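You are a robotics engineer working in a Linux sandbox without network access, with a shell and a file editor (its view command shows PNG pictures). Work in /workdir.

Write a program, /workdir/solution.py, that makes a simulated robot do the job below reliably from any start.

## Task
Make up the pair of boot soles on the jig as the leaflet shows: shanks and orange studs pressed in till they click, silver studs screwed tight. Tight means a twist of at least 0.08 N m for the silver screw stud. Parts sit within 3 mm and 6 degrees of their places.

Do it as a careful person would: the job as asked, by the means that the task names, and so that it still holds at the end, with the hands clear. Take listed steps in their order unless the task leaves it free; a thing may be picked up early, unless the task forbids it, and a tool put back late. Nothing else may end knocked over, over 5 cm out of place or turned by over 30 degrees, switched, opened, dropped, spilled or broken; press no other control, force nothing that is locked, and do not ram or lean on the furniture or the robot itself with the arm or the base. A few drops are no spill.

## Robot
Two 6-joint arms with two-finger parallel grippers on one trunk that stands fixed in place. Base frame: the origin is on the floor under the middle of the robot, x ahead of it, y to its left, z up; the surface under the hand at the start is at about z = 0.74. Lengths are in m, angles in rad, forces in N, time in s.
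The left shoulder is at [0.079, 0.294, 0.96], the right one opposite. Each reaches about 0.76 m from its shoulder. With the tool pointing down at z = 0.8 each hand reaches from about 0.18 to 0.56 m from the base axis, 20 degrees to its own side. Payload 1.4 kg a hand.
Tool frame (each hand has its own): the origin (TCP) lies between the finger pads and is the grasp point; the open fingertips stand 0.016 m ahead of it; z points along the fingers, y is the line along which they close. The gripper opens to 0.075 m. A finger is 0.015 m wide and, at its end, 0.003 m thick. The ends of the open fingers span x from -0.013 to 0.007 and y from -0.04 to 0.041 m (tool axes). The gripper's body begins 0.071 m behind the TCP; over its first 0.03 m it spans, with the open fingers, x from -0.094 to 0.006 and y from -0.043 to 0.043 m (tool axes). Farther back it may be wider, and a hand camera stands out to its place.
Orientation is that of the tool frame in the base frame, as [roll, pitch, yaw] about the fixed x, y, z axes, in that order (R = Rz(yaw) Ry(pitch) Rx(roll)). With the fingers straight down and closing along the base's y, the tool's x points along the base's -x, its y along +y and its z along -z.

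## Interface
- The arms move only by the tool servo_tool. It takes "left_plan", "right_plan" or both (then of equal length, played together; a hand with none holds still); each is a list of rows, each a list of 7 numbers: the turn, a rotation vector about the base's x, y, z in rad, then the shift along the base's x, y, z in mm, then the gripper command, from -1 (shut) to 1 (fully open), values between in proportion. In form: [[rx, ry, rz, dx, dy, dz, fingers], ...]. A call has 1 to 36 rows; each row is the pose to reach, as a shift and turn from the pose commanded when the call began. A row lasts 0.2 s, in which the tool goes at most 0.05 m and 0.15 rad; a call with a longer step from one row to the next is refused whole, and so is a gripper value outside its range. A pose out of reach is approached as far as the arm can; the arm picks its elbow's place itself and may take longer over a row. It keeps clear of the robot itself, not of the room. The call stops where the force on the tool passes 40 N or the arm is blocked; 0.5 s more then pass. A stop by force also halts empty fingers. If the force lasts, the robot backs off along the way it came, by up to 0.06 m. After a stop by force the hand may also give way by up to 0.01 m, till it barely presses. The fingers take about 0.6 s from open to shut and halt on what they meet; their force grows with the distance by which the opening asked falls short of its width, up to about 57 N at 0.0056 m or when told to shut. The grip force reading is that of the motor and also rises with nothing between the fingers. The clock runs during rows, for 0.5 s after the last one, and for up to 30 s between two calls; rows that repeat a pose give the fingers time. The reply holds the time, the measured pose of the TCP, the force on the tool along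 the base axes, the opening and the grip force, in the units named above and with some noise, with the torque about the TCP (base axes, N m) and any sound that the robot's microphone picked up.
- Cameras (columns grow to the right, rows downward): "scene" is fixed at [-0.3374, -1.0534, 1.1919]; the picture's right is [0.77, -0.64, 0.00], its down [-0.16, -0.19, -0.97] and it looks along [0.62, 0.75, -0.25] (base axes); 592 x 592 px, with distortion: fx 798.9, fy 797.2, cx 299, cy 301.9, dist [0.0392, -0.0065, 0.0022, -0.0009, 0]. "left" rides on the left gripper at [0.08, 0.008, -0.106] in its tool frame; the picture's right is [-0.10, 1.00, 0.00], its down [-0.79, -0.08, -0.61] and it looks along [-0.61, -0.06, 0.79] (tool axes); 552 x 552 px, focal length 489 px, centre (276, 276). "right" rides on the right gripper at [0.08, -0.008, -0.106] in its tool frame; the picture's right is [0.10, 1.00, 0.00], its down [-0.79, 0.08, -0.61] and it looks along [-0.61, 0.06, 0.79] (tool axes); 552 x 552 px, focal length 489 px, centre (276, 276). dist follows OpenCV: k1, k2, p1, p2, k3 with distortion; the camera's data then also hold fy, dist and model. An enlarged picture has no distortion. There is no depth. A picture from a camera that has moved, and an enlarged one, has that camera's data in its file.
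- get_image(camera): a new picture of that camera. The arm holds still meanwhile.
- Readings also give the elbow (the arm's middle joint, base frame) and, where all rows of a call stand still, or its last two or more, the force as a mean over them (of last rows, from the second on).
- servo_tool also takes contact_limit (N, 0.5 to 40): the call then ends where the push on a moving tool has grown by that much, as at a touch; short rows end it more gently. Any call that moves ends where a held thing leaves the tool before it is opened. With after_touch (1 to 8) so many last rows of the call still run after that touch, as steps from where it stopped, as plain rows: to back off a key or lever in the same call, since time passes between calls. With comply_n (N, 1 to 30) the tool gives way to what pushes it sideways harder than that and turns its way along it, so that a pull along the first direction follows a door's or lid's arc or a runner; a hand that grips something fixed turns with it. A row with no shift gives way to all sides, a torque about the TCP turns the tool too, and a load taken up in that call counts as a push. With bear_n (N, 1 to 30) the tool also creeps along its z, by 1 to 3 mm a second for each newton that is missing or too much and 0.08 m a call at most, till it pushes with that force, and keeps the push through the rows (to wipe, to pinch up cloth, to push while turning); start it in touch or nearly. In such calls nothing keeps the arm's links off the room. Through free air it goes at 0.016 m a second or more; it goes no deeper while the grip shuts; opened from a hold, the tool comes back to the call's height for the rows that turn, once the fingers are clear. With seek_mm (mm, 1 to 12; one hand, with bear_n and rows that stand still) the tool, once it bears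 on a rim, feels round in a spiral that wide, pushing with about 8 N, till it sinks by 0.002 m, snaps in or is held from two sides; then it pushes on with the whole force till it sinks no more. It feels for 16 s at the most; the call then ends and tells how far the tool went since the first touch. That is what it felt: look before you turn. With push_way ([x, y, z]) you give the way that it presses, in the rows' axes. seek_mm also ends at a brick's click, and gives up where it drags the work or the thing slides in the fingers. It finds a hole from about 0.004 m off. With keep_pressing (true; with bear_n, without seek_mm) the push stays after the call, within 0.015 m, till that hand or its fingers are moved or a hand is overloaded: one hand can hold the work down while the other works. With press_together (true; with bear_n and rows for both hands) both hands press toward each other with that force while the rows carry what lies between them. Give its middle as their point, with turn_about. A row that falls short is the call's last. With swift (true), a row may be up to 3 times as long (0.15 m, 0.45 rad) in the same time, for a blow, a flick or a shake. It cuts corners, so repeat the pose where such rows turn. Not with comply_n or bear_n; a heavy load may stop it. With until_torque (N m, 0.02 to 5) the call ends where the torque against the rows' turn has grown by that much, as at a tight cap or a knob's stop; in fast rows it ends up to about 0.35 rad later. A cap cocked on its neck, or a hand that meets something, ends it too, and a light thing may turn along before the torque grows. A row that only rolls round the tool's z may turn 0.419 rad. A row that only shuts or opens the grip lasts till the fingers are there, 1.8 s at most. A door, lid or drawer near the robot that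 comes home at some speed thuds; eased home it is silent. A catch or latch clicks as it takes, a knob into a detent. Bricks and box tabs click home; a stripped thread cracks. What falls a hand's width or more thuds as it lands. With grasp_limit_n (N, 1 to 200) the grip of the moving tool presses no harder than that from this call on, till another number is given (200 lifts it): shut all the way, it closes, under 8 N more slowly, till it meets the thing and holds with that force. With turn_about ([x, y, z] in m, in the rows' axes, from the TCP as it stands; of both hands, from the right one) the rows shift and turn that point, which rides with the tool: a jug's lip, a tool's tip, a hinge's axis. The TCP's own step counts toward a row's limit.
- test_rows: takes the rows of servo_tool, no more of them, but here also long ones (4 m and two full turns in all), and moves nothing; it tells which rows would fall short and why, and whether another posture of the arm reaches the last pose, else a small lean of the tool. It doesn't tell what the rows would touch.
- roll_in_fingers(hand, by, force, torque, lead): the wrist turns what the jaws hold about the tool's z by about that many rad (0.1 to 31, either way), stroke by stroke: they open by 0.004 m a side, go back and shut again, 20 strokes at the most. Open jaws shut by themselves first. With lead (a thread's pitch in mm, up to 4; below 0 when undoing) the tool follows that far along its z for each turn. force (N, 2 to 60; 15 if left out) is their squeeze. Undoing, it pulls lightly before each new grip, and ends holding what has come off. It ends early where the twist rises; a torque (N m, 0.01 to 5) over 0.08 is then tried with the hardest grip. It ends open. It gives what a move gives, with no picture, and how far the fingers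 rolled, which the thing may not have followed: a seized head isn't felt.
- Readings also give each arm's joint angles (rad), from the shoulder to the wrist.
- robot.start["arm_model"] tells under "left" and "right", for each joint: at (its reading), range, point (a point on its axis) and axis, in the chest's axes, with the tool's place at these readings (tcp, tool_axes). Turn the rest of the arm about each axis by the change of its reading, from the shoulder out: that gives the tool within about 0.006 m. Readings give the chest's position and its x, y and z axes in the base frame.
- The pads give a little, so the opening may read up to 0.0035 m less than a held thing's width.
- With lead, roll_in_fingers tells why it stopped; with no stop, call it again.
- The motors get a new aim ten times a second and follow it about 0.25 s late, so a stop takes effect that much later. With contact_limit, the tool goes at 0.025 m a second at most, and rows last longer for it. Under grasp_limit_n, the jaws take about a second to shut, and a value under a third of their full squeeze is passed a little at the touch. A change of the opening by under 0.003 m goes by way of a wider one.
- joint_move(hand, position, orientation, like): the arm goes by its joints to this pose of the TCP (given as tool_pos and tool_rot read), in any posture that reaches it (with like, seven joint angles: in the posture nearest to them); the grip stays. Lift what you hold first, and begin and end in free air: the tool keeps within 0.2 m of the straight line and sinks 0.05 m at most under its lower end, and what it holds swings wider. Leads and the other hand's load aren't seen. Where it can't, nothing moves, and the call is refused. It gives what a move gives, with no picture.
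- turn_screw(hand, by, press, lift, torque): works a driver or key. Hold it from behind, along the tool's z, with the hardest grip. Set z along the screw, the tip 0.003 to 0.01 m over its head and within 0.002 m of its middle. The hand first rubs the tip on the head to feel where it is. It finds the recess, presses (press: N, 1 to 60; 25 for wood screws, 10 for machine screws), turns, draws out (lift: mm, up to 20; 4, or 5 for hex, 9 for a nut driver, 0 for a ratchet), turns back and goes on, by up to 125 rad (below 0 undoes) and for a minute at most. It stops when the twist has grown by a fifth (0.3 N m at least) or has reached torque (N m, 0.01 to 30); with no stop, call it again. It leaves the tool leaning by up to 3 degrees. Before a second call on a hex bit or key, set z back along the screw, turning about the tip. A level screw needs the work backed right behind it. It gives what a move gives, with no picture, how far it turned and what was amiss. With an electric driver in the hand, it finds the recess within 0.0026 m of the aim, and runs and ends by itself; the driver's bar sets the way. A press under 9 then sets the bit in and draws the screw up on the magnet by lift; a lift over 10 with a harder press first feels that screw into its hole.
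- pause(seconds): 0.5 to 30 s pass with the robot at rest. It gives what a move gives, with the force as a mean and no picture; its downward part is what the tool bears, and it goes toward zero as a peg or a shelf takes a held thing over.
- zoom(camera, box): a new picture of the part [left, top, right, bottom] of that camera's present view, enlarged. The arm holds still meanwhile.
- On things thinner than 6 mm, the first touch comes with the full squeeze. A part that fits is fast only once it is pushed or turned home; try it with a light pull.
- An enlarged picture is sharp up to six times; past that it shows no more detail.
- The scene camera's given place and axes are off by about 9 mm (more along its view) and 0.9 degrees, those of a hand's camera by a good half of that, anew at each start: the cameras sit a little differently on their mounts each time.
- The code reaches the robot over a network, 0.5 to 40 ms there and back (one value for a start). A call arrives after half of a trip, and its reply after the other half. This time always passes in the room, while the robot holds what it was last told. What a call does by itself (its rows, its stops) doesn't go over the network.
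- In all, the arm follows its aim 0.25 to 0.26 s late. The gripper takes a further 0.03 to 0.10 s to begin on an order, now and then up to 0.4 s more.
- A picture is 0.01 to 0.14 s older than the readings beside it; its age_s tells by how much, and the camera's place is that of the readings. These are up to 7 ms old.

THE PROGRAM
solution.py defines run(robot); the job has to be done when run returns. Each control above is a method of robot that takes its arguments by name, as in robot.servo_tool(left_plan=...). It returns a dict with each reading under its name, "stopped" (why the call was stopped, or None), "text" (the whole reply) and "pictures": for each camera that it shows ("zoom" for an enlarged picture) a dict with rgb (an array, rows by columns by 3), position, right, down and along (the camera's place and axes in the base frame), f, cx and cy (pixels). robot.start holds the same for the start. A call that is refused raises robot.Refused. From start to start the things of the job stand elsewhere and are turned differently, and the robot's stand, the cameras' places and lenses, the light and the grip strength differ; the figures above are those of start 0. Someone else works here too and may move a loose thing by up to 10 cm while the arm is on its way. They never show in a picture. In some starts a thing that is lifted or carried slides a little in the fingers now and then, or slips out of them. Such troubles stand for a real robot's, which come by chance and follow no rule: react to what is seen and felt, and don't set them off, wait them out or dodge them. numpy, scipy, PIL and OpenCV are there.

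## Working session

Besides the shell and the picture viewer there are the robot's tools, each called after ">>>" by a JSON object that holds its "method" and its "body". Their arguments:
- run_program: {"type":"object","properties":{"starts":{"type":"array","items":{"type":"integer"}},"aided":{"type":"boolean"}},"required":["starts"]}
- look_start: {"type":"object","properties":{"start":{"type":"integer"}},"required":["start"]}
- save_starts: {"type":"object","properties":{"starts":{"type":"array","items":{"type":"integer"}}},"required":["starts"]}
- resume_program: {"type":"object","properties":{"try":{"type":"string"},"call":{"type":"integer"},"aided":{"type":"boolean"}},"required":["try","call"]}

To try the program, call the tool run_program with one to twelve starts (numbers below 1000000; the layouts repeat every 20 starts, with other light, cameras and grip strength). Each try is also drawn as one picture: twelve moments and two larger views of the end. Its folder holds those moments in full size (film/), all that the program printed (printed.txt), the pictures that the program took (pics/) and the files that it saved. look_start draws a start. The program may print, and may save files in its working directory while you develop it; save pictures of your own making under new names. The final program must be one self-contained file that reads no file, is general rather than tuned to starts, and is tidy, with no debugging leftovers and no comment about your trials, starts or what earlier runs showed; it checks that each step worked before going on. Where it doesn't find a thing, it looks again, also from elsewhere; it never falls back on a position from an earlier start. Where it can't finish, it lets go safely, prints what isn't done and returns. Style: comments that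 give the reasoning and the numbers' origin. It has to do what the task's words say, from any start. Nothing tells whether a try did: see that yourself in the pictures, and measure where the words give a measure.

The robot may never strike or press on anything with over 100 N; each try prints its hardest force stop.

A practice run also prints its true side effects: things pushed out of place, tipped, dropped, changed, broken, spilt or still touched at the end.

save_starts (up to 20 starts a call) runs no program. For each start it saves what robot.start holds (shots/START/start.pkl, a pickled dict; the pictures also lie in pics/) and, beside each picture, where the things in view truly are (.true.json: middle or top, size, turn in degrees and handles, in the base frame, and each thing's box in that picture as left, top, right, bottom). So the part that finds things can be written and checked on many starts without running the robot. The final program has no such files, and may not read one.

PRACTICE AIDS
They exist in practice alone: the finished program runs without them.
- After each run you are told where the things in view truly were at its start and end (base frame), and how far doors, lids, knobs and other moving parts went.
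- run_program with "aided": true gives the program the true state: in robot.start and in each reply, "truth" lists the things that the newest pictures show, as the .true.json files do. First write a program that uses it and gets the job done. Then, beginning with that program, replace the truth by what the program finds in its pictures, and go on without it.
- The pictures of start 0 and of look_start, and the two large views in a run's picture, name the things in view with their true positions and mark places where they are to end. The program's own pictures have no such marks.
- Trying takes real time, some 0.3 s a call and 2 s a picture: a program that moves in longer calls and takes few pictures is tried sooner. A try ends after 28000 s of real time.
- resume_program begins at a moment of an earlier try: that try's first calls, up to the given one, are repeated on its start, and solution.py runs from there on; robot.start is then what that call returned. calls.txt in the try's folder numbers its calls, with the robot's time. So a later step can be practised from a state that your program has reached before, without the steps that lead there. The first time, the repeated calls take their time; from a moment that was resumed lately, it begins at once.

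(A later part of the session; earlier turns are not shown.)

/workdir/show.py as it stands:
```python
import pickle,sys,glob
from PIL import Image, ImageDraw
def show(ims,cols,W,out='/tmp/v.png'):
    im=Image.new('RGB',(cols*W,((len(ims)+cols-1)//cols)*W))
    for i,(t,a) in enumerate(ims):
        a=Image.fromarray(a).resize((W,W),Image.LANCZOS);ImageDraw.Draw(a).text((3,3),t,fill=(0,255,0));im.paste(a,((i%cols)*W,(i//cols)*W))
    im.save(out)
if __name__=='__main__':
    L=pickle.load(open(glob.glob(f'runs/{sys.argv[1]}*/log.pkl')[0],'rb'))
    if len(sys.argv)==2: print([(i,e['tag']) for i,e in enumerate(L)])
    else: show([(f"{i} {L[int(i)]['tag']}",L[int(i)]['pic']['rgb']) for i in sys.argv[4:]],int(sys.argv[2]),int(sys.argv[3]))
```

```bash
cd /workdir && sed -n 1,260p src/f_work.py
```

```text
# ---------------------------------------------------------------- the work

def persist(step, tries=5):
    """Repeats a step that runs into trouble; each try begins by looking again."""
    for left in reversed(range(tries)):
        try:
            return step()
        except Trouble as trouble:
            if not left:
                raise
            print(f"Trying again: {trouble}.")


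class Worker:
    """One arm, which makes up the sole on its side, and what it has found out.

    `fitted`, shared by both, lists what is on the jig as (part, seat in the jig's frame)."""

    # Where to aim at each try to get pegs into holes, in mm along and across the camera's line of
    # sight, which tells depth worst. The chamfers catch within 1.6 mm.
    AIMS = [(0, 0), (-1.6, 0), (1.6, 0), (-3.2, 0), (3.2, 0), (0, 1.3), (0, -1.3)]

    def __init__(self, robot, side, fitted):
        self.arm, self.side, self.sign, self.fitted = Arm(robot, side), side, SIDES[side], fitted
        self.sole = SOLES[side]
        self.jig = self.tray = None
        self.loose = []                     # (part, pose) of what was last seen lying about
        self.part = self.held = None        # what is in the hand, and its pose in the tool's frame
        self.felt = False                   # whether its distance from the camera is known by touch
        self.fast = False                   # whether it has been put in, so that it must not be lifted
        self.parked = False

    def park(self):
        if not self.parked:
            self.arm.go(hand_pose(np.array([0.3, self.sign * 0.36, TABLE_Z + 0.2]), 0, 0))
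        self.parked = True

    # ---- finding things

    def search(self, what, spot, first):
        """Looks down at the bench from one place after another, until spot(view) finds the thing."""
        places = [(x, self.sign * y) for x in (0.43, 0.33, 0.53) for y in (0.3, 0.4, 0.18, 0.06, -0.04)]
        for x, y in [first] + sorted(places, key=lambda p: norm(np.subtract(p, first))):
            self.arm.go(hand_pose(np.array([x, y, TABLE_Z + 0.16]), 0, 15 * DEG * (x > 0.5)), FULL_OPENING)
            found = spot(self.arm.look())
            if found is not None:
                return found
        raise Trouble(f"the {self.side} hand did not find the {what}")

    def jig_marks(self, sides):
        """What shows of the jig on these sides: the printed outline, or the sole that covers it.
        Until both soles are on, the plate's edges count as well."""
        seated = [side for side in sides if any(part is SOLES[side] for part, _ in self.fitted)]
        bare = [print_marks(side) for side in sides if side not in seated]
        bare += [plate_sides()] if bare else []
        return lambda view, T: bare + [m.placed(sole_seat(side)) for side in seated
                                       for m in SOLES[side].marks(view, T @ sole_seat(side))]

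    def survey(self):
        """Finds the sole and the jig, and from several views of them the errors of camera and arm."""
        arm, s, sightings, mounts = self.arm, self.sign, [], []

        def keep(thing, z, fit):
            """Returns the thing's pose in the light of all sightings so far."""
            seen = inv(fit.view.camera) @ fit.T
            sightings.append((thing, z, arm.q, seen @ pose(MIDDLE)))
            mounts.extend(m for m in [arm.find_mount(fit.view)] if m is not None)
            if mounts:
                arm.mount = nudged(arm.mount, np.median([gap(arm.mount, m) for m in mounts], axis=0))
            arm.calibrate(sightings)
            return arm.T @ arm.mount @ seen

        def look_again(T, marks, point, heading, tilt):
            arm.go(hand_pose(at(T, np.array(point) * MM), yaw_of(T) + heading * DEG, tilt * DEG))
            view = arm.look()
            fits = (Fit(view, marks, T, slack(8, 8, 2, 2), MIDDLE, search) for search in (40, 80))
            return next((fit for fit in fits if good(fit, 100, 0.7)), None)

        # Someone may shift the sole between two looks, so each sighting of it stands alone.
        top = BOARD_Z + SOLE_THICK
        self.tray = keep("sole", top, self.search(self.sole.name, self.sole.sight, (0.42, s * 0.4)))
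        fit = look_again(self.tray, self.sole.marks, (40, 0, 50), 0, 42)
        self.loose = [(self.sole, keep("sole again", top, fit))] if fit else []
        self.jig = keep("jig", JIG_Z, self.search("jig", sight_jig, (0.41, s * 0.04)))
        for place in ((0, s * 50, 100), -s * 85, 15), ((100, s * 50, 75), -s * 25, 43):
            fit = look_again(self.jig, self.jig_marks(SIDES), *place)
            if fit is None:
                raise Trouble(f"the {self.side} hand lost sight of the jig")
            self.jig = keep("jig", JIG_Z, fit)
        if not mounts:
            raise Trouble(f"the {self.side} camera did not make out its fingers")

        # A held sole hides its pins and most of the print. So the jig is measured now, with the
        # empty hand, in the very posture in which the sole will be brought.
        seat = raised(self.jig @ sole_seat(self.side), HEEL_PIN)
        arm.go(arm.over(self.grip_at(seat @ self.sole.waist, self.tilt_for(self.sole, sole_seat(self.side))), 8 * MM))
        fit = Fit(arm.look(), self.jig_marks(SIDES), self.jig, slack(3, 2, 0.7, 1), MIDDLE, 20)
        if not good(fit, 60, 0.7):
            raise Trouble(f"the {self.side} hand did not see the jig from close by")
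        self.jig = fit.T

    def locate(self, part):
        """The nearest loose part of this kind; looks for it if none is known."""
        def known():
            return min((T for kind, T in self.loose if kind is part), key=lambda T: T[0, 3], default=None)

        def spot(view):
            kinds = [part] if part is self.sole else [BAR, SHANK, ORANGE, SILVER]
            self.loose = [(kind, T) for kind in kinds for T in kind.find(view)
                          if kind is self.sole or not self.on_jig(T)]
            return known()
        # The small parts stand in line some 130 mm inward of where the sole lay.
        inward = 0 if part is self.sole else -self.sign * 130 * MM
        return known() if known() is not None else self.search(part.name, spot, at(self.tray, [-50 * MM, inward, 0])[:2])

    def on_jig(self, T):
        x, y, _ = at(inv(self.jig), T[:3, 3]) - MIDDLE
        return abs(x) < 0.14 and abs(y) < 0.11

    # ---- taking

    @staticmethod
    def grip_at(waist, tilt, skew=0.0, roll=0.0, opening=0.0):
        """The tool's pose with the lower fingertip 1.6 mm over a part's waist."""
        point = waist[:3, 3] + UP * (1.6 * MM + abs(np.sin(roll)) * opening / 2)
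        corner = CORNER * [min(1, tilt / (45 * DEG)) ** 2, 1, 1]       # upright fingers take it in their middle
        return hand_pose(point + UP * (CORNER - corner)[0] * np.sin(tilt), yaw_of(waist) + skew, tilt, roll, corner)

    def tilt_for(self, part, seat):
        """The least lean of the fingers with which the arm reaches this seat. Beyond 47 degrees
        the camera would come down on the parts behind."""
        waist = raised(self.jig @ seat @ part.waist, part.pins[0][1])
        for tilt in np.arange(part.least_tilt, 48, 2) * DEG:
            if self.arm.reaches(self.grip_at(waist, tilt)):
                break
        return tilt

    @staticmethod
    def opening_for(part, skew, roll):
        """9 mm to spare on each side; less when the fingers lean sideways, as one then stands high."""
        return min(FULL_OPENING, (part.width + 25 * MM * abs(np.sin(skew))) / np.cos(skew) + (12 if roll else 18) * MM
                   + FULL_OPENING * (part.width > 0.04))

    def plan_grip(self, part, T, tilt):
        """The turn by which to take a part, and the tilt, skew and roll of the fingers: within reach,
        near the tilt asked, and with no other part in the camera's way."""
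        arm, options = self.arm, []
        others = np.array([P[:3, 3] - T[:3, 3] for _, P in self.loose if P is not T]).reshape(-1, 3)
        for turn in np.arange(0, 2 * np.pi - 1e-6, part.period):
            waist = T @ pose(R=rot(UP * turn)) @ part.waist
            off = wrap(yaw_of(waist) - arm.bearing(waist))
            in_line = np.clip(1 - abs(others @ waist[:3, 1]) / (16 * MM), 0, 1).sum()
            if abs(off) < 150 * DEG:
                options += [(abs(off) / DEG / 10 + 5 * in_line + more + skew + 3 * roll, turn, tilt + more * DEG,
                             -np.sign(off) * skew * DEG, -np.sign(off) * roll * DEG)
                            for more in range(0, max(1, 45 - int(tilt / DEG)), 2) for skew in part.skews for roll in part.rolls]
        for _, turn, *grip in sorted(options):
            waist = T @ pose(R=rot(UP * turn)) @ part.waist
            if arm.reaches(self.grip_at(waist, *grip)):
                return turn, grip
        raise Trouble(f"the {part.name} lies out of the {self.side} hand's reach")

    def take(self, part, tilt):
        arm = self.arm
        T = self.locate(part)
        turn, grip = self.plan_grip(part, T, tilt)
        self.loose = [(kind, P) for kind, P in self.loose if P is not T]
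        opening = self.opening_for(part, *grip[1:])
        T = T @ pose(R=rot(UP * turn))

        def tool():
            return self.grip_at(T @ part.waist, *grip, opening)

        def see(guess, room):
            fit = Fit(arm.look(), part.marks, guess, room, part.middle, 30)
            # Glare can wipe out half of the bar's long outline, but what is left is still plenty.
            if not (good(fit, 30, 0.5) or good(fit, 90, 0.33)) or norm(gap(guess, fit.T)[:3]) > 12 * MM:
                self.loose = []
                raise Trouble(f"the {part.name} is no longer where it was seen")
            return fit.T
        arm.go(arm.over(tool(), 22 * MM), opening)
        T = see(part.settled(T), slack(2, 1.2, 0.3, 2))
        arm.land(raised(tool(), 1.5 * MM))
        T = see(T, slack(2, 1, 0.3, 2))
        if part is not self.sole:
            # The camera sees a small part at a grazing angle, so its distance hangs on the height
            # of the ground. A light touch with the fingertips tells that height. The touch also
            # takes up play in the joints, so the place across the fingers is kept from before it.
            arm.press(arm.fingertips(), 2)
            touched = see(raised(T, arm.fingertips()[2] - T[2, 3]), slack(3, 0.2, 0.3, 2))
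            across = rot(UP * heading_of(arm.T))[:, 1]
            T = pose(across * (gap(touched, T)[:3] @ across)) @ touched
        arm.settle(tool())
        # Fingers that close much askew ride up on a part, so they only turn it, for the next try.
        askew = abs(grip[1]) > 31 * DEG
        arm.jaws(part.width + 8 * MM if askew else 0)
        width, arm.clicked = arm.opening, False
        if askew or abs(width - part.width) > 4 * MM:
            arm.jaws(opening)
            self.loose = []
            raise Trouble(f"the {part.name} lay askew" if askew else
                          f"the fingers closed to {width / MM:.0f} mm on the {part.name}")
        # The closing fingers centre the part and square it up.
        waist = inv(arm.T) @ flat(*(T @ part.waist)[:3, 3], heading_of(arm.T))
        waist[1, 3] = 0
        self.part, self.held = part, waist @ inv(part.waist)

    # ---- putting

    def carried(self):
        return self.arm.T @ self.held

    def sight(self):
        """The direction from the camera to the held part."""
        way = self.carried()[:3, 3] - (self.arm.T @ self.arm.mount)[:3, 3]
        return way / norm(way)

    def see_held(self, view, floor):
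        """Measures how the part sits in the fingers; what is below `floor` is in a hole."""
        arm, part, guess = self.arm, self.part, self.carried()

        def measure(T, shift, pitch, search):
            # Between the pads it can slide and pitch, but hardly anything else.
            room = np.r_[np.array([1, 0.5, 1]) * shift * MM, np.array([1.2, 1, 1.2]) * pitch * DEG]
            return Fit(view, lambda *seen: part.marks(*seen, floor), T, room, part.waist[:3, 3], search)
        fit = measure(guess, 1.2, part.pitch, 4)
        # It may have slid, most likely lengthways. A new place must fit clearly better.
        length = np.ptp(part.body[:, 0])
        for slide, pitch, search in [(0, part.pitch, 16), (0, 5, 32), (0, 5, 56)] + [
                (k * length / 16, 5, 32) for k in (1, -1, 2, -2)]:
            if not good(fit, 20, part.sure):
                moved = measure(measure(guess @ pose([slide, 0, 0]), 5, pitch, search).T, 3.5, pitch, 4)
                fit = moved if good(moved, 1.3 * fit.count, 0.9 * part.sure) else fit
        if not good(fit, 12, 0.35):
            raise Trouble(f"the {part.name} does not show in the fingers as it should")
        # A small part's size tells its distance to some 3 mm only. Unless it has plainly slid,
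        # the distance is kept from the grip, or as it was felt.
        shift, sight = fit.T[:3, 3] - guess[:3, 3], self.sight()
        slid = norm(np.cross(shift, sight)) > 1.5 * MM
        keep = (part.pegged or self.felt) and not (slid and abs(shift @ sight) > 4 * MM)
        self.held = inv(arm.T) @ pose(-sight * (shift @ sight) * keep) @ fit.T
        self.felt &= not slid

    def see_jig(self, view, jig, room):
        for kind, seat in self.fitted:
            if kind not in SOLES.values():
                kind.hide(view, jig @ seat)
        sides = [self.side] if self.part.pegged else SIDES
        fit = Fit(view, self.jig_marks(sides), jig, room, MIDDLE, 20 if room[0] > 1.5 * MM else 8)
        if not good(fit, 25, 0.33):     # under the light, a sole's near edge is blue on the same blue
            raise Trouble(f"the {self.side} hand does not see where the {self.part.name} goes")
        return fit.T

    def see_work(self, jig, near=True, sunk=False):
        """Measures the part in the hand and the jig in one picture; returns the jig. A small part
        that may have `sunk` in is not measured: the rings and studs behind it would spoil that."""
        view = self.arm.look()
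        if self.arm.opening < self.part.width - 4 * MM:
            raise Trouble(f"the {self.part.name} slipped out of the fingers")
        if not (sunk and self.part.pegged):
```

```bash
cd /workdir && sed -n 260,480p src/f_work.py; cat src/g_run.py; cat dev/harness.py dev/real.py
```

```text
        if not (sunk and self.part.pegged):
            self.see_held(view, (jig @ sole_seat(self.side))[2, 3])
        self.part.hide(view, self.carried())
        if self.part is self.sole:      # too little shows to tell more than the play in the first joint
            return self.see_jig(view, self.jig, np.array([0.5 * MM, 1.5 * MM, 0.4 * MM, *[0.2 * DEG] * 3]))
        return self.see_jig(view, jig, slack(1.5, 0.3, 0.2, 0.5) if near else slack(3, 2, 1, 1))

    def misses(self, seat):
        """How far each of the held part's pegs or holes is from its place."""
        points = np.array([point for point, _ in self.part.pins])
        return at(self.carried(), points) - at(seat, points)

    def enter(self, seat):
        """Brings the held part down until its pegs are in their holes, or its holes on their pins.
        Returns the jig as last seen.

        A peg that has missed sticks where it stands, so each new try begins with a lift."""
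        arm, part, jig = self.arm, self.part, self.jig
        (lead, first), *rest = part.pins
        later = [(point, height) for point, height in rest if height < first]
        lead = lead if later else np.mean([point for point, _ in part.pins], 0)

        def tool(height, aside=np.zeros(3)):
            return pose(aside) @ raised(jig @ seat, height) @ inv(self.held)

        def hover(aside):
            """2 mm up. The press that follows draws the hand inward by a third of that."""
            return tool(first + 2 * MM, aside + arm.outward(jig @ seat) * 0.7 * MM)

        def is_in(mouth, jig):
            return self.misses(jig @ seat)[:, 2].max() < mouth - part.entered

        beside = rot(UP * arm.bearing(jig @ seat)) @ [-1, self.sign, 0] * (3.6 if part.pegged else 5.3) * MM
        arm.go(arm.over(hover(beside * (part is not self.sole)), 10 * MM))
        jig, self.felt = self.see_work(jig, near=False), False
        for aim in self.AIMS:
            if not self.felt and part is not self.sole:
                # It is first set down beside its place, where its height is known. Along the line of
                # sight, that gives its distance (to 0.25 mm in height, against 1.5 mm from the grip).
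                arm.land(hover(beside))
                arm.press(at(self.carried(), lead), 2)
                jig, sight = self.see_work(jig, near=False), self.sight()
                short = first - self.misses(jig @ seat)[:, 2].min()
                farther = short * sight[2] / (sight[2] ** 2 + (0.25 / 1.5) ** 2)
                self.held, self.felt = inv(arm.T) @ pose(sight * farther) @ self.carried(), True
            aside = rot(UP * heading_of(arm.T)) @ [*aim, 0] * MM * (0.35 if part is self.sole else 1)
            for _ in range(4):
                arm.land(hover(aside))
                jig = self.see_work(jig)
                if norm(gap(arm.T, hover(aside))[:2]) < 0.8 * MM:
                    break
            arm.press(at(self.carried(), lead), 2, stir=1.5)
            if not arm.clicked and not is_in(first, self.see_work(jig, sunk=True)):
                continue
            for point, mouth in later:      # gently: pushed so far from the grip, a sole pivots in the fingers
                arm.creep(tool(mouth - 5 * MM))
                arm.press(at(self.carried(), point), 0, stir=1)
            if all(is_in(mouth, self.see_work(jig)) for _, mouth in later):
                return jig
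        raise Trouble(f"the {part.name} did not find its place")

    def proud(self, jig, seat, sunk=False):
        """How high the held part stands over its seat. Its pegs are in their holes, so it must
        be where the line of sight passes over them."""
        miss, sight = self.misses(self.see_work(jig, False, sunk) @ seat).mean(0), self.sight()
        return miss[2] - sight[2] * (miss[:2] @ sight[:2]) / (sight[:2] @ sight[:2])

    def let_go(self):
        self.arm.jaws(self.part.width + 12 * MM)
        self.part, self.held, self.fast = None, None, False

    def bring(self, part, seat, start):
        """Takes a part, enters it and begins with start(jig), as often as need be. Returns the jig."""
        def once():
            if self.part and self.arm.opening < part.width - 4 * MM:
                self.part, self.loose = None, []
            if self.part is None:
                self.take(part, self.tilt_for(part, seat))
            jig = self.enter(seat)
            start(jig)
            self.fast = True
            return jig
        return persist(once)

    # ---- the leaflet's steps

    def lay(self, part, seat):
        """A sole or the bar: onto the pins, and down until it rests."""
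        def lower(jig):
            for _ in range(3):
                self.arm.creep(raised(jig @ seat, -3 * MM) @ inv(self.held))
                jig = self.see_work(jig)
                if self.misses(jig @ seat)[:, 2].max() < 1.5 * MM:
                    return
            raise Trouble(f"the {part.name} sticks on its pins")
        self.bring(part, seat, lower)
        self.let_go()

    def push(self, point):
        """Harder and harder until it clicks, which takes about 5 N. Returns whether it did.
        It eases off to 2 N only: below that the arm rises, and some 2 N pull a stud out again."""
        arm = self.arm
        for force in (5, 7.5, 10):
            if arm.clicked or arm.press(point, force):
                break
        arm.press(point, 2)
        return arm.clicked

    def press_in(self, part, seat):
        """A shank or an orange stud."""
        arm = self.arm

        def push_held(jig):
            if not self.push(self.carried()[:3, 3]) and self.proud(jig, seat, sunk=True) > 3 * MM:
                raise Trouble(f"the {part.name} did not go in")
        top = at(self.bring(part, seat, push_held) @ seat, UP * part.body[:, 2].max())
        self.let_go()

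        def push_on_top():
            """Freed from the grip it stands straight in its holes, and the shut fingers press it home."""
            above = hand_pose(top + UP * 2 * MM, heading_of(arm.T), self.tilt_for(part, seat), held=CORNER)
            arm.go(arm.over(above, 10 * MM), 0)
            arm.settle(above)
            if not self.push(top):
                raise Trouble(f"the {part.name} did not click")
        if not arm.clicked:
            persist(push_on_top, 3)

    def screw_in(self, part, seat):
        """A silver stud: half turns with a light grip, then a measured twist."""
        arm, strokes = self.arm, iter(range(1, 20))
        grip = lead = None

        def start_of(jig, stroke):
            return raised(jig @ seat, max(0, THREAD_LENGTH - stroke * THREAD_PITCH / 2)) @ inv(grip)

        def half_turn(jig, stroke):
            """Commanded poses, clockwise, 7.5 degrees apart."""
            return [pose(lead) @ arm.aim(about((jig @ seat)[:3, 3], -UP * a) @ start_of(jig, stroke))
                    for a in np.linspace(0, np.pi, 25)]

        def start_thread(jig):
            """With a third of the push that entered it. A light pull then tells whether it may be let go:
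            in free air that lifts the hand by over 3 mm."""
            nonlocal grip, lead
            grip, lead = self.held, arm.lead[:3] + gap(arm.rest, arm.sent)[:3] / 3
            arm.send(half_turn(jig, 0)[1:], until_torque=0.15)
            arm.rest, height = arm.sent, arm.T[2, 3]
            arm.press(self.carried()[:3, 3], -2)
            if arm.T[2, 3] > height + 2.5 * MM:
                raise Trouble(f"the thread of the {part.name} did not take")
            arm.press(self.carried()[:3, 3], 0)

        def turn_home():
            nonlocal lead
            for stroke in strokes:
                start, path = start_of(jig, stroke), half_turn(jig, stroke)
                turned = wrap(heading_of(start) - heading_of(arm.T) - np.pi / 2) + np.pi / 2
                arm.set_jaws(26 * MM)       # clear of the hexagon's corners
                arm.send([arm.sent] + path[int(np.clip(turned / np.pi * 24, 0, 24)):0:-3] + path[:1] * 2, swift=True)
                lead = np.clip(lead + 0.6 * gap(arm.T, start)[:3], -4 * MM, 4 * MM)
                arm.jaws(part.width - 3 * MM)
                if arm.opening < part.width - 2 * MM:
                    raise Trouble(f"the {part.name} is no longer between the fingers")
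                # A swift stroke would overshoot the stop, so the one that may reach it is slow.
                path, swift = half_turn(jig, stroke), (stroke + 1) * THREAD_PITCH / 2 < THREAD_LENGTH
                stopped = arm.send(path[3::3] if swift else path[1:], until_torque=0.15, swift=swift)
                # Tight too early, it may be jammed rather than home; then its height has to tell.
                if stopped and self.tighten((jig @ seat)[:3, 3]) and (not swift or self.proud(jig, seat) < 1.5 * MM):
                    return
            raise Trouble(f"the {part.name} did not get tight")
        jig = self.bring(part, seat, start_thread)
        persist(turn_home, 3)
        self.let_go()

    def tighten(self, axis):
        """Winds up the wrist by some 0.1 N m a step. As much again of the reading may be its own
        friction, so a reading of 0.25 leaves well over the 0.08 N m that is asked."""
        arm = self.arm
        for _ in range(10):
            arm.send([about(axis, -UP * 0.012) @ arm.sent] * 2)
            if arm.twist() > 0.25:
                arm.send([arm.read] * 2)
                return True
        return False

    def seat_on_sole(self, xy, yaw):
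        """A seat in the jig's frame; yaw(bearing) gives the heading of the fingers there."""
        seat = sole_seat(self.side) @ pose(on_sole(self.side, xy))
        return seat @ pose(R=rot(UP * yaw(self.arm.bearing(self.jig @ seat) - yaw_of(self.jig))))

    def steps(self, kind):
        """For each part of this kind: how it is put in, the part, and its seat in the jig's frame."""
        if kind == "sole":
            return [(self.lay, self.sole, sole_seat(self.side))]
        if kind == "clamp bar":
            return [(self.lay, BAR, flat(0, 0, SOLE_THICK, -self.sign * np.pi / 2))]
        if kind == "shank":
            return [(self.press_in, SHANK, self.seat_on_sole(np.mean(SHANK_HOLES, 0), lambda b: 0))]
        if kind == "orange studs":
            return [(self.press_in, ORANGE, self.seat_on_sole(xy, lambda b: b)) for xy in ORANGE_HOLES]
        return [(self.screw_in, SILVER, self.seat_on_sole(xy, lambda b: b + np.pi / 2)) for xy in SILVER_HOLES]

    def finds(self, part):
        try:
            return self.locate(part) is not None
        except Trouble:
            return False

    def withdraw(self):
        """Lays what is still in the hand on the board, where the sole lay, and stands aside."""
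        if self.part and not self.fast:
            x, y, _ = at(self.tray, MIDDLE - self.part.middle)
            height = BOARD_Z + self.part.top + PEG_LENGTH * self.part.pegged
            self.arm.go(flat(x, y, height, yaw_of(self.tray)) @ inv(self.held))
        if self.part:
            self.let_go()
        self.park()


# The leaflet's order. No side is named for the clamp bar: it is laid by the arm that finds it.
ORDER = [("sole", "right"), ("sole", "left"), ("clamp bar", None), ("shank", "right"), ("shank", "left"),
         ("orange studs", "left"), ("orange studs", "right"), ("silver studs", "right"), ("silver studs", "left")]


def run(robot):
    fitted, todo = [], list(ORDER)
    workers = {side: Worker(robot, side, fitted) for side in SIDES}

    def use(side):
        """The arms share the space over the jig, so the other one stands aside."""
        workers["left" if side == "right" else "right"].park()
        workers[side].parked = False
        return workers[side]

    try:
        for side in SIDES:
            persist(lambda: use(side).survey())
        while todo:
            kind, side = todo[0]
            worker = use(side or ("right" if use("right").finds(BAR) else "left"))
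            for put, part, seat in worker.steps(kind):
                put(part, seat)
                fitted.append((part, seat))
            todo.pop(0)
        print("Both soles are made up.")
    except Trouble as trouble:
        print(f"Stopped, because {trouble}. Not done or not finished:",
              ", ".join(f"{side or 'the'} {kind}" for kind, side in todo))
    for worker in sorted(workers.values(), key=lambda w: w.parked):
        try:
            persist(worker.withdraw, 2)
        except Trouble as trouble:
            print(f"The {worker.side} hand could not stand aside, because {trouble}.")

# ======================= development harness =======================
import pickle as _pk, os as _os, time as _tm, sys as _sys, traceback as _tb
np.set_printoptions(precision=1,suppress=True,linewidth=220,formatter={'float':lambda x:'%.1f'%x})
_F=open('dev.txt','w',buffering=1)
def LOG(*a): print(*a,file=_F)
def mmdeg(g): return np.r_[g[:3]*1e3,g[3:6]/DEG,g[6:]]
class Rob:
    def __init__(s,r,n=0): s.r=r;s.n=n;s.pics=0;s.start=r.start;s.Refused=r.Refused;s.truth=r.start.get('truth')
    def __getattr__(s,k):
        f=getattr(s.r,k)
        def g(**kw):
            s.n+=1;t0=_tm.time();out=f(**kw)
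            if 'truth' in out: s.truth=out['truth']
            if 'pictures' in out and out['pictures']: s.pics+=1
            fr=_sys._getframe(1);st=[]
            while fr and len(st)<4:
                if fr.f_code.co_name[0] not in '_<' and fr.f_code.co_name not in('play','see'): st.append(fr.f_code.co_name)
                fr=fr.f_back
            h='left' if 'left_plan' in kw or kw.get('hand')=='left' or kw.get('camera')=='left' else 'right'
            opt={a:b for a,b in kw.items() if not a.endswith('_plan')}
            if k in('get_image','zoom'): LOG(f'#{s.n} pic {s.pics} {h}',st[1:3],'%.1fs'%(_tm.time()-t0));return out
            known=('mean force','stops so far','_tool_','_ft_','_grip','_joint a','_elbow','chest','truth','text','pictures','time_s','stopped','joints allow')
            extra={a:b for a,b in out.items() if not any(x in a for x in known)}
            rows=kw.get(h+'_plan')
            LOG(f'#{s.n} t={out.get("time_s")} {k if k!="servo_tool" else ""} {h}',"<".join(st[1:]),opt or '',(len(rows),np.array(rows[-1][3:6])) if rows else '','->',np.array(out[h+'_tool_pos'])*1e3,'F',out[h+'_ft_force'],'M',out[h+'_ft_torque'],'w',out[h+'_grip_width'],out[h+'_gripper_force'],out['stopped'] or '',extra or '','%.1fs'%(_tm.time()-t0))
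            odd=[l for l in out['text'].split('\n') if not any(l.startswith(p) for p in('left_','right_','time_s','chest','left joints','right joints','truth'))]
            if odd: LOG('   TEXT',odd)
            return out
        return g
ROB=None
_fit0=Fit.__init__;_ov={}
def _fit(self,view,marks,guess,*a,**k):
    _fit0(self,view,marks,guess,*a,**k)
    who=_sys._getframe(1).f_code.co_name
    if who=='find_mount': LOG('   mount',round(self.share,2),mmdeg(self.x));return
    LOG('   fit',who,'share %.2f n %d'%(self.share,self.count),'x',mmdeg(self.x),'doubt',mmdeg(self.doubt[:6]),'T',self.T[:3,3]*1e3,rotvec(self.T[:3,:3])/DEG)
    if _ov.get('n')!=ROB.pics: _ov.update(n=ROB.pics,A=cv2.resize(view.rgb,None,fx=2,fy=2,interpolation=cv2.INTER_CUBIC))
    A=_ov['A']
    for m,P,uv,n,_ in self.laid():
        off,ok=m.trace(view,uv,n,2)
        for u,o,kk in zip(uv,off,ok): cv2.circle(A,(int(u[0]*2),int(u[1]*2)),0,(0,255,0) if kk and abs(o)<1.2 else (255,0,255),2)
    cv2.imwrite('o%03d.jpg'%ROB.pics,A[...,::-1],[1,85])
Fit.__init__=_fit
_look0=Arm.look
def _look(self,*a,**k):
    v=_look0(self,*a,**k)
    _pk.dump(dict(pic=v.picture,camera=v.camera,T=self.T,q=self.q,opening=self.opening,side=self.side,truth=ROB.truth),open('v%03d.pkl'%ROB.pics,'wb'))
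    return v
Arm.look=_look
_PARTS={p.name:p for p in [BAR,SHANK,ORANGE,SILVER,*SOLES.values()]}
def checkpoint(name,W):
    class P(_pk.Pickler):
        def persistent_id(s,o): return 'rob' if o is ROB else o.name if isinstance(o,Part) else None
    st={k:({a:b for a,b in vars(w).items() if a not in('arm',)},{a:b for a,b in vars(w.arm).items() if a not in('joints','reply')},vars(w.arm.joints)) for k,w in W.items()}
    P(open(f'ck_{ROB.n}.pkl','wb')).dump(st);LOG('CHECKPOINT',name,ROB.n)
def restore(run,n):
    import glob
    class U(_pk.Unpickler):
        def persistent_load(s,i): return ROB if i=='rob' else _PARTS[i]
    out={}
    for k,(w,a,j) in U(open(glob.glob(f'/workdir/runs/{run}*/ck_{n}.pkl')[0],'rb')).load().items():
        W=Worker.__new__(Worker);W.__dict__.update(w)
        W.arm=Arm.__new__(Arm);W.arm.__dict__.update(a);W.arm.joints=Joints.__new__(Joints);W.arm.joints.__dict__.update(j);out[k]=W
    return out
_miss0=Worker.misses
def _miss(self,seat):
    m=_miss0(self,seat);R=rot(UP*self.arm.bearing(seat));LOG('   MISS',self.part.name,(m@R*1e3).round(1).tolist(),'lean',rotvec(self.carried()[:3,:3]@seat[:3,:3].T)/DEG,'held',self.held[:3,3]*1e3,'tilt %.1f'%(180-lean_of(self.arm.T)/DEG));return m
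Worker.misses=_miss
_creep0=Arm.creep
_land0=Arm.land
def _land(self,T):
    m=_land0(self,T);R=rot(UP*self.bearing(self.T));e=gap(T,self.T)
    LOG('   LAND lead',self.lead[:3]@R*1e3,self.lead[3:]/DEG,'off',e[:3]@R*1e3,e[3:]/DEG);return m
_press0=Arm.press
def _press(self,*a,**k):
    T=self.T;out=_press0(self,*a,**k);R=rot(UP*self.bearing(T));e=gap(T,self.T)
    LOG('   PRESS',a[1:],k,'moved',e[:3]@R*1e3,e[3:]/DEG);return out
Arm.press=_press
Arm.land=_land
def print(*a,_p=print,**k):
    _p(*a,**k)
    if not k: _p('PRINT',*a,file=_F)
def _creep(self,*stops,**k):
    w=gap(self.T,stops[-1]);R=rot(UP*self.bearing(self.T));_creep0(self,*stops,**k);e=gap(stops[-1],self.T)
    LOG('   CREEP',_sys._getframe(1).f_code.co_name,'way',w[:3]@R*1e3,w[3:]/DEG,'off',e[:3]@R*1e3,e[3:]/DEG)
Arm.creep=_creep
_send0=Arm.send;_MV=open('moves.pkl','wb')
def _send(self,poses,**k):
    q0=self.q;c0=self.joints.solve(self.sent,self.q,False)
    out=_send0(self,poses,**k)
    prev=[T for T in poses if not np.allclose(T,poses[-1])]
    c=self.joints.solve(self.sent,self.q,False)
    _pk.dump(dict(n=ROB.n,side=self.side,q0=q0,c0=c0,q=self.q,c=c,cprev=self.joints.solve(prev[-1],self.q,False) if prev else c0,who=[_sys._getframe(i).f_code.co_name for i in(1,2)],rows=len(poses),opening=self.opening,out=out),_MV);_MV.flush()
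    return out
Arm.send=_send
def zoomat(side,box): return ROB.zoom(camera=side,box=[int(b) for b in box])
_W={};_init0=Worker.__init__
def _init(self,robot,side,fitted): _init0(self,robot,side,fitted);_W[side]=self
Worker.__init__=_init
class _Stop(Exception): pass
def _wrap(name):
    f=getattr(Worker,name)
    def _g(self,part,seat):
        k=len(self.fitted)+1
        checkpoint('before %d'%k,_W)
        if k>LAST: raise _Stop
        LOG('=====',k,self.side,part.name,_tm.strftime('%H:%M:%S'));return f(self,part,seat)
    setattr(Worker,name,_g)
for _n in('lay','press_in','screw_in'): _wrap(_n)
_survey0=Worker.survey
def _survey(w):
    _survey0(w);LOG('errors',w.arm.errors/DEG,'mount',w.arm.mount[:3,3]*1e3,'jig',w.jig[:3,3]*1e3,rotvec(w.jig[:3,:3])/DEG)
Worker.survey=_survey
_run0=run
def run(robot):
    global ROB
    ROB=Rob(robot)
    try: _run0(ROB)
    except _Stop: pass
```

```bash
cd /workdir && cat sl.sh dev/ev.py; ls runs/030_start52 | head -20; cat runs/030_start52/printed.txt; grep -n "=====\|PRINT" runs/030_start52/dev.txt
```

```text
#!/bin/bash
# show the dev log of the newest (or given) run
R=$(ls -d /workdir/runs/${1}* | tail -1); date; echo $R; sed "s/'\(left\|right\)_mean force': \[[^]]*\],\? \?//g; s/{}//; s/<<module>//; s/array//g" $R/dev.txt | cut -c1-${2:-260}
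import re,sys,glob
import numpy as np
for run in sys.argv[1:]:
  for d in sorted(glob.glob(f'/workdir/runs/{run}*')):
    print(d[14:]);cur='survey';pic=0;ms=[]
    def flush():
        global ms
        if len(ms)>1 or (ms and (ms[0][0]<0.6 or np.hypot(ms[0][2][1],ms[0][2][2])>1.5)): print('   ',cur,'pic',pic,' | '.join('%.2f/%d %s'%(a,b,x[:6]) for a,b,x in ms[::2]))
        ms=[]
    for l in open(d+'/dev.txt'):
        m=re.match(r'   fit measure share ([\d.]+) n (\d+) x \[([^]]*)\]',l)
        if m: ms.append((float(m[1]),int(m[2]),[float(x) for x in m[3].split()]));continue
        flush()
        m=re.match(r'#\d+ pic (\d+)',l)
        if m: pic=int(m[1])
        if l.startswith('====='): cur=l[6:-9].strip()
        if l.startswith('PRINT'): print('   ',cur,'pic',pic,l.strip()[:140])
        if l.startswith('#') and 'stopped in' in l and 'until_torque' not in l: print('   ',cur,l.split()[0],l.split()[3],l[l.index('stopped in'):][:70])
        if l.startswith('#') and 'heard' in l and "'snap'" not in l: print('   ',cur,l.split()[0],l[l.index('heard'):][:30].strip())
        if l.startswith('#') and 'push_on_top' in l and ' go<' in l: print('   ',cur,'push on top')
        m=re.match(r'   fit (see_jig|see) share ([\d.]+) n (\d+) x \[([^]]*)\]',l)
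        if m and (float(m[2])<0.6 or int(m[3])<36 or np.abs(np.array(m[4].split(),float)[:3]).max()>4.5): print('   ',cur,'pic',pic,l.strip()[:80])
calls.txt
ck_109.pkl
ck_131.pkl
ck_158.pkl
ck_183.pkl
ck_213.pkl
ck_28.pkl
ck_48.pkl
ck_71.pkl
dev.txt
film
film.png
moves.pkl
o001.jpg
o002.jpg
o003.jpg
o004.jpg
o005.jpg
o006.jpg
o007.jpg
Trying again: the clamp bar lay askew.
Trying again: the orange stud is no longer where it was seen.
Trying again: the orange stud is no longer where it was seen.
Trying again: the left hand does not see where the orange stud goes.
Trying again: the left hand does not see where the orange stud goes.
Trying again: the left hand does not see where the orange stud goes.
Stopped, because the left hand does not see where the orange stud goes. Not done or not finished: left orange studs, right orange studs, right silver studs, left silver studs
56:===== 1 right right sole 07:11:06
100:===== 2 left left sole 07:12:10
158:===== 3 right clamp bar 07:13:20
174:PRINT Trying again: the clamp bar lay askew.
317:===== 4 right shank 07:15:15
363:===== 5 left shank 07:16:16
428:===== 6 left orange stud 07:17:39
483:===== 7 left orange stud 07:19:01
488:PRINT Trying again: the orange stud is no longer where it was seen.
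551:===== 8 left orange stud 07:20:38
556:PRINT Trying again: the orange stud is no longer where it was seen.
596:PRINT Trying again: the left hand does not see where the orange stud goes.
614:PRINT Trying again: the left hand does not see where the orange stud goes.
632:PRINT Trying again: the left hand does not see where the orange stud goes.
650:PRINT Stopped, because the left hand does not see where the orange stud goes. Not done or not finished: left orange studs, right orange studs, right silver studs, left silver studs
```

```bash
cd /workdir && cat dev/lib.py; cat mont.py; cat dev/stat.py; cat dev/full.py; cat dev/ck.py
```

```text
import glob,pickle,sys,json
sys.path.append('/workdir')
for _f in sorted(glob.glob('/workdir/src/[a-y]_*.py')): exec(compile(open(_f).read(),_f,'exec'))
from show import show
np.set_printoptions(precision=3,suppress=True,linewidth=200)
def log(n): return pickle.load(open(glob.glob(f'/workdir/runs/{n}*/log.pkl')[0],'rb'))
def shot(s): return pickle.load(open(f'/workdir/shots/{s}/start.pkl','rb'))
def camT(p):
    u,_,vt=np.linalg.svd(np.array([p['right'],p['down'],p['along']]).T);return pose(p['position'],u@vt)
def rd(r,h): return pose(r[h+'_tool_pos'],Rotation.from_euler('xyz',r[h+'_tool_rot']).as_matrix())
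def overlay(fit,A=None):
    v=fit.view
    if A is None: A=v.rgb.copy();A[v.hidden>0]=A[v.hidden>0]*0.7+np.array([0,40,0])
    for m,P,uv,n,_ in fit.laid():
        off,ok=m.trace(v,uv,n,2)
        for u,o,k in zip(uv,off,ok): cv2.circle(A,(int(u[0]),int(u[1])),0,(0,255,0) if k and abs(o)<1.2 else (255,0,255),2)
    return A
def lv(run,n):
    d=pickle.load(open(glob.glob(f'/workdir/runs/{run}*/v%03d.pkl'%n)[0],'rb'));v=View(d['pic'],d['camera']);hide_gripper(v,d['T'],d['opening']);v.d=d;return v
def mmdeg(g): return np.r_[g[:3]*1e3,g[3:6]/DEG,g[6:]]
def tile(ims,cols,W=None,out='/tmp/v.png'):
    ims=[cv2.resize(a,(W,W),interpolation=cv2.INTER_CUBIC) if W else a for a in ims];ims+=[ims[0]*0]*(-len(ims)%cols)
    cv2.imwrite(out,np.vstack([np.hstack(ims[i:i+cols]) for i in range(0,len(ims),cols)])[...,::-1])
def closeup(fit,half=50,k=5,P=None):
    v=fit.view;c=v.project(fit.T,np.zeros((1,3)) if P is None else P)[0];x,y=int(c[0])-half,int(c[1])-half
    A=cv2.warpAffine(v.rgb,np.array([[k,0,-x*k+(k-1)/2],[0,k,-y*k+(k-1)/2]],float),(2*half*k,)*2,flags=cv2.INTER_CUBIC)
    for m,P,uv,n,_ in fit.laid():
        off,ok=m.trace(v,uv,n,2)
        for u,o,kk in zip(uv,off,ok): cv2.circle(A,(int((u[0]-x)*k),int((u[1]-y)*k)),1,(0,255,0) if kk and abs(o)<1.2 else (255,0,255),-1)
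    return A
import sys
from PIL import Image, ImageDraw
def mont(files,out,cols=3,W=552):
    rows=(len(files)+cols-1)//cols
    im=Image.new('RGB',(cols*W,rows*W))
    for i,f in enumerate(files):
        a=Image.open(f).convert('RGB').resize((W,W),Image.LANCZOS)
        ImageDraw.Draw(a).text((3,3),f.split('/')[-1][:-4],fill=(0,255,0))
        im.paste(a,((i%cols)*W,(i//cols)*W))
    im.save(out)
if __name__=='__main__':
    mont(sys.argv[3:],'/tmp/v.png',int(sys.argv[1]),int(sys.argv[2]))
import re,sys,glob
for run in sys.argv[1:]:
  for d in sorted(glob.glob(f'/workdir/runs/{run}*')):
    print(d);cur=None;out=[];t=0
    for l in open(d+'/dev.txt'):
        m=re.match(r'#\d+ t=([\d.]+)',l)
        if m: t=float(m[1])
        if l.startswith('====='): cur=dict(name=l[6:].strip(),miss=[],t0=t,notes=[],tilt='',held='',strokes=0);out.append(cur)
        if cur is None:
            if l.startswith('PRINT'): print('  ',l.strip())
            continue
        cur['t1']=t
        if l.startswith('   MISS'):
            m=re.search(r'(\[\[.*\]\]).*held (\[.*\]) tilt ([\d.]+)',l);p=eval(m[1]);s='('+' '.join('%.1f,%.1f,%.1f'%tuple(x) for x in p[:1] if len(p)==1 or 'shank' in l) + ' | '.join('%.1f,%.1f,%.1f'%tuple(x) for x in p if len(p)>1 and 'shank' not in l)+')'
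            if not cur['miss'] or cur['miss'][-1]!=s: cur['miss'].append(s)
            cur['tilt']=m[3];cur['held']=m[2]
        if l.startswith('PRINT'): cur['notes'].append(l[6:].strip()[:150])
        if 'until_torque' in l: cur['strokes']+=1
        if 'heard' in l and l.startswith('#') and 'snap' not in l: cur['notes'].append(l[l.index('heard'):].strip()[:40])
    for c in out: print(' ',c['name'],'%ds'%(c['t1']-c['t0']),'tilt',c['tilt'],'held',c['held'],'strokes %d'%c['strokes'] if c['strokes'] else '',' '.join(c['miss'][:14]),len(c['miss']),*c['notes'])
_proud0=Worker.proud
def _proud(self,*a):
    p=_proud0(self,*a);LOG('   PROUD %.1f'%(p/MM));return p
Worker.proud=_proud
def run(robot):
    global ROB
    resume=RESUME if robot.start['time_s']>1 else None
    ROB=Rob(robot,resume[1] if resume else 0)
    if resume:
        W=restore(*resume)
        for w in W.values(): w.felt=w.fast=w.arm.clicked=False
    else:
        fitted=[];W={s:Worker(ROB,s,fitted) for s in SIDES}
    def use(s):
        W['left' if s=='right' else 'right'].park();W[s].parked=False;return W[s]
    if not resume:
        for s in('left','right'):
            w=use(s);persist(w.survey);LOG('errors',w.arm.errors/DEG,'mount',w.arm.mount[:3,3]*1e3,'jig',w.jig[:3,3]*1e3,rotvec(w.jig[:3,:3])/DEG)
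        checkpoint('survey',W)
    fitted=W['left'].fitted;k=0
    for kind,s in ORDER:
        s=s or 'right'
        for do,part,seat in W[s].steps(kind):
            k+=1
            if k<=len(fitted): continue
            if k>(RLAST if resume else LAST): return
            LOG('=====',k,s,part.name,_tm.strftime('%H:%M:%S'))
            use(s);do(part,seat);fitted.append((part,seat));checkpoint(part.name,W)
    for w in W.values(): w.park()
import pickle as _pk
_PARTS={p.name:p for p in [BAR,SHANK,ORANGE,SILVER,*SOLES.values()]}
def restore(run,n=None):
    class U(_pk.Unpickler):
        def persistent_load(s,i): return None if i=='rob' else _PARTS[i]
    out={};fs=sorted(glob.glob(f'/workdir/runs/{run}*/ck_{n or "*"}.pkl'),key=lambda f:int(f.split('ck_')[1][:-4]))
    for k,(w,a,j) in U(open(fs[0],'rb')).load().items():
        W=Worker.__new__(Worker);W.__dict__.update(w)
        W.arm=Arm.__new__(Arm);W.arm.__dict__.update(a);W.arm.joints=Joints.__new__(Joints);W.arm.joints.__dict__.update(j);out[k]=W
    return out
```

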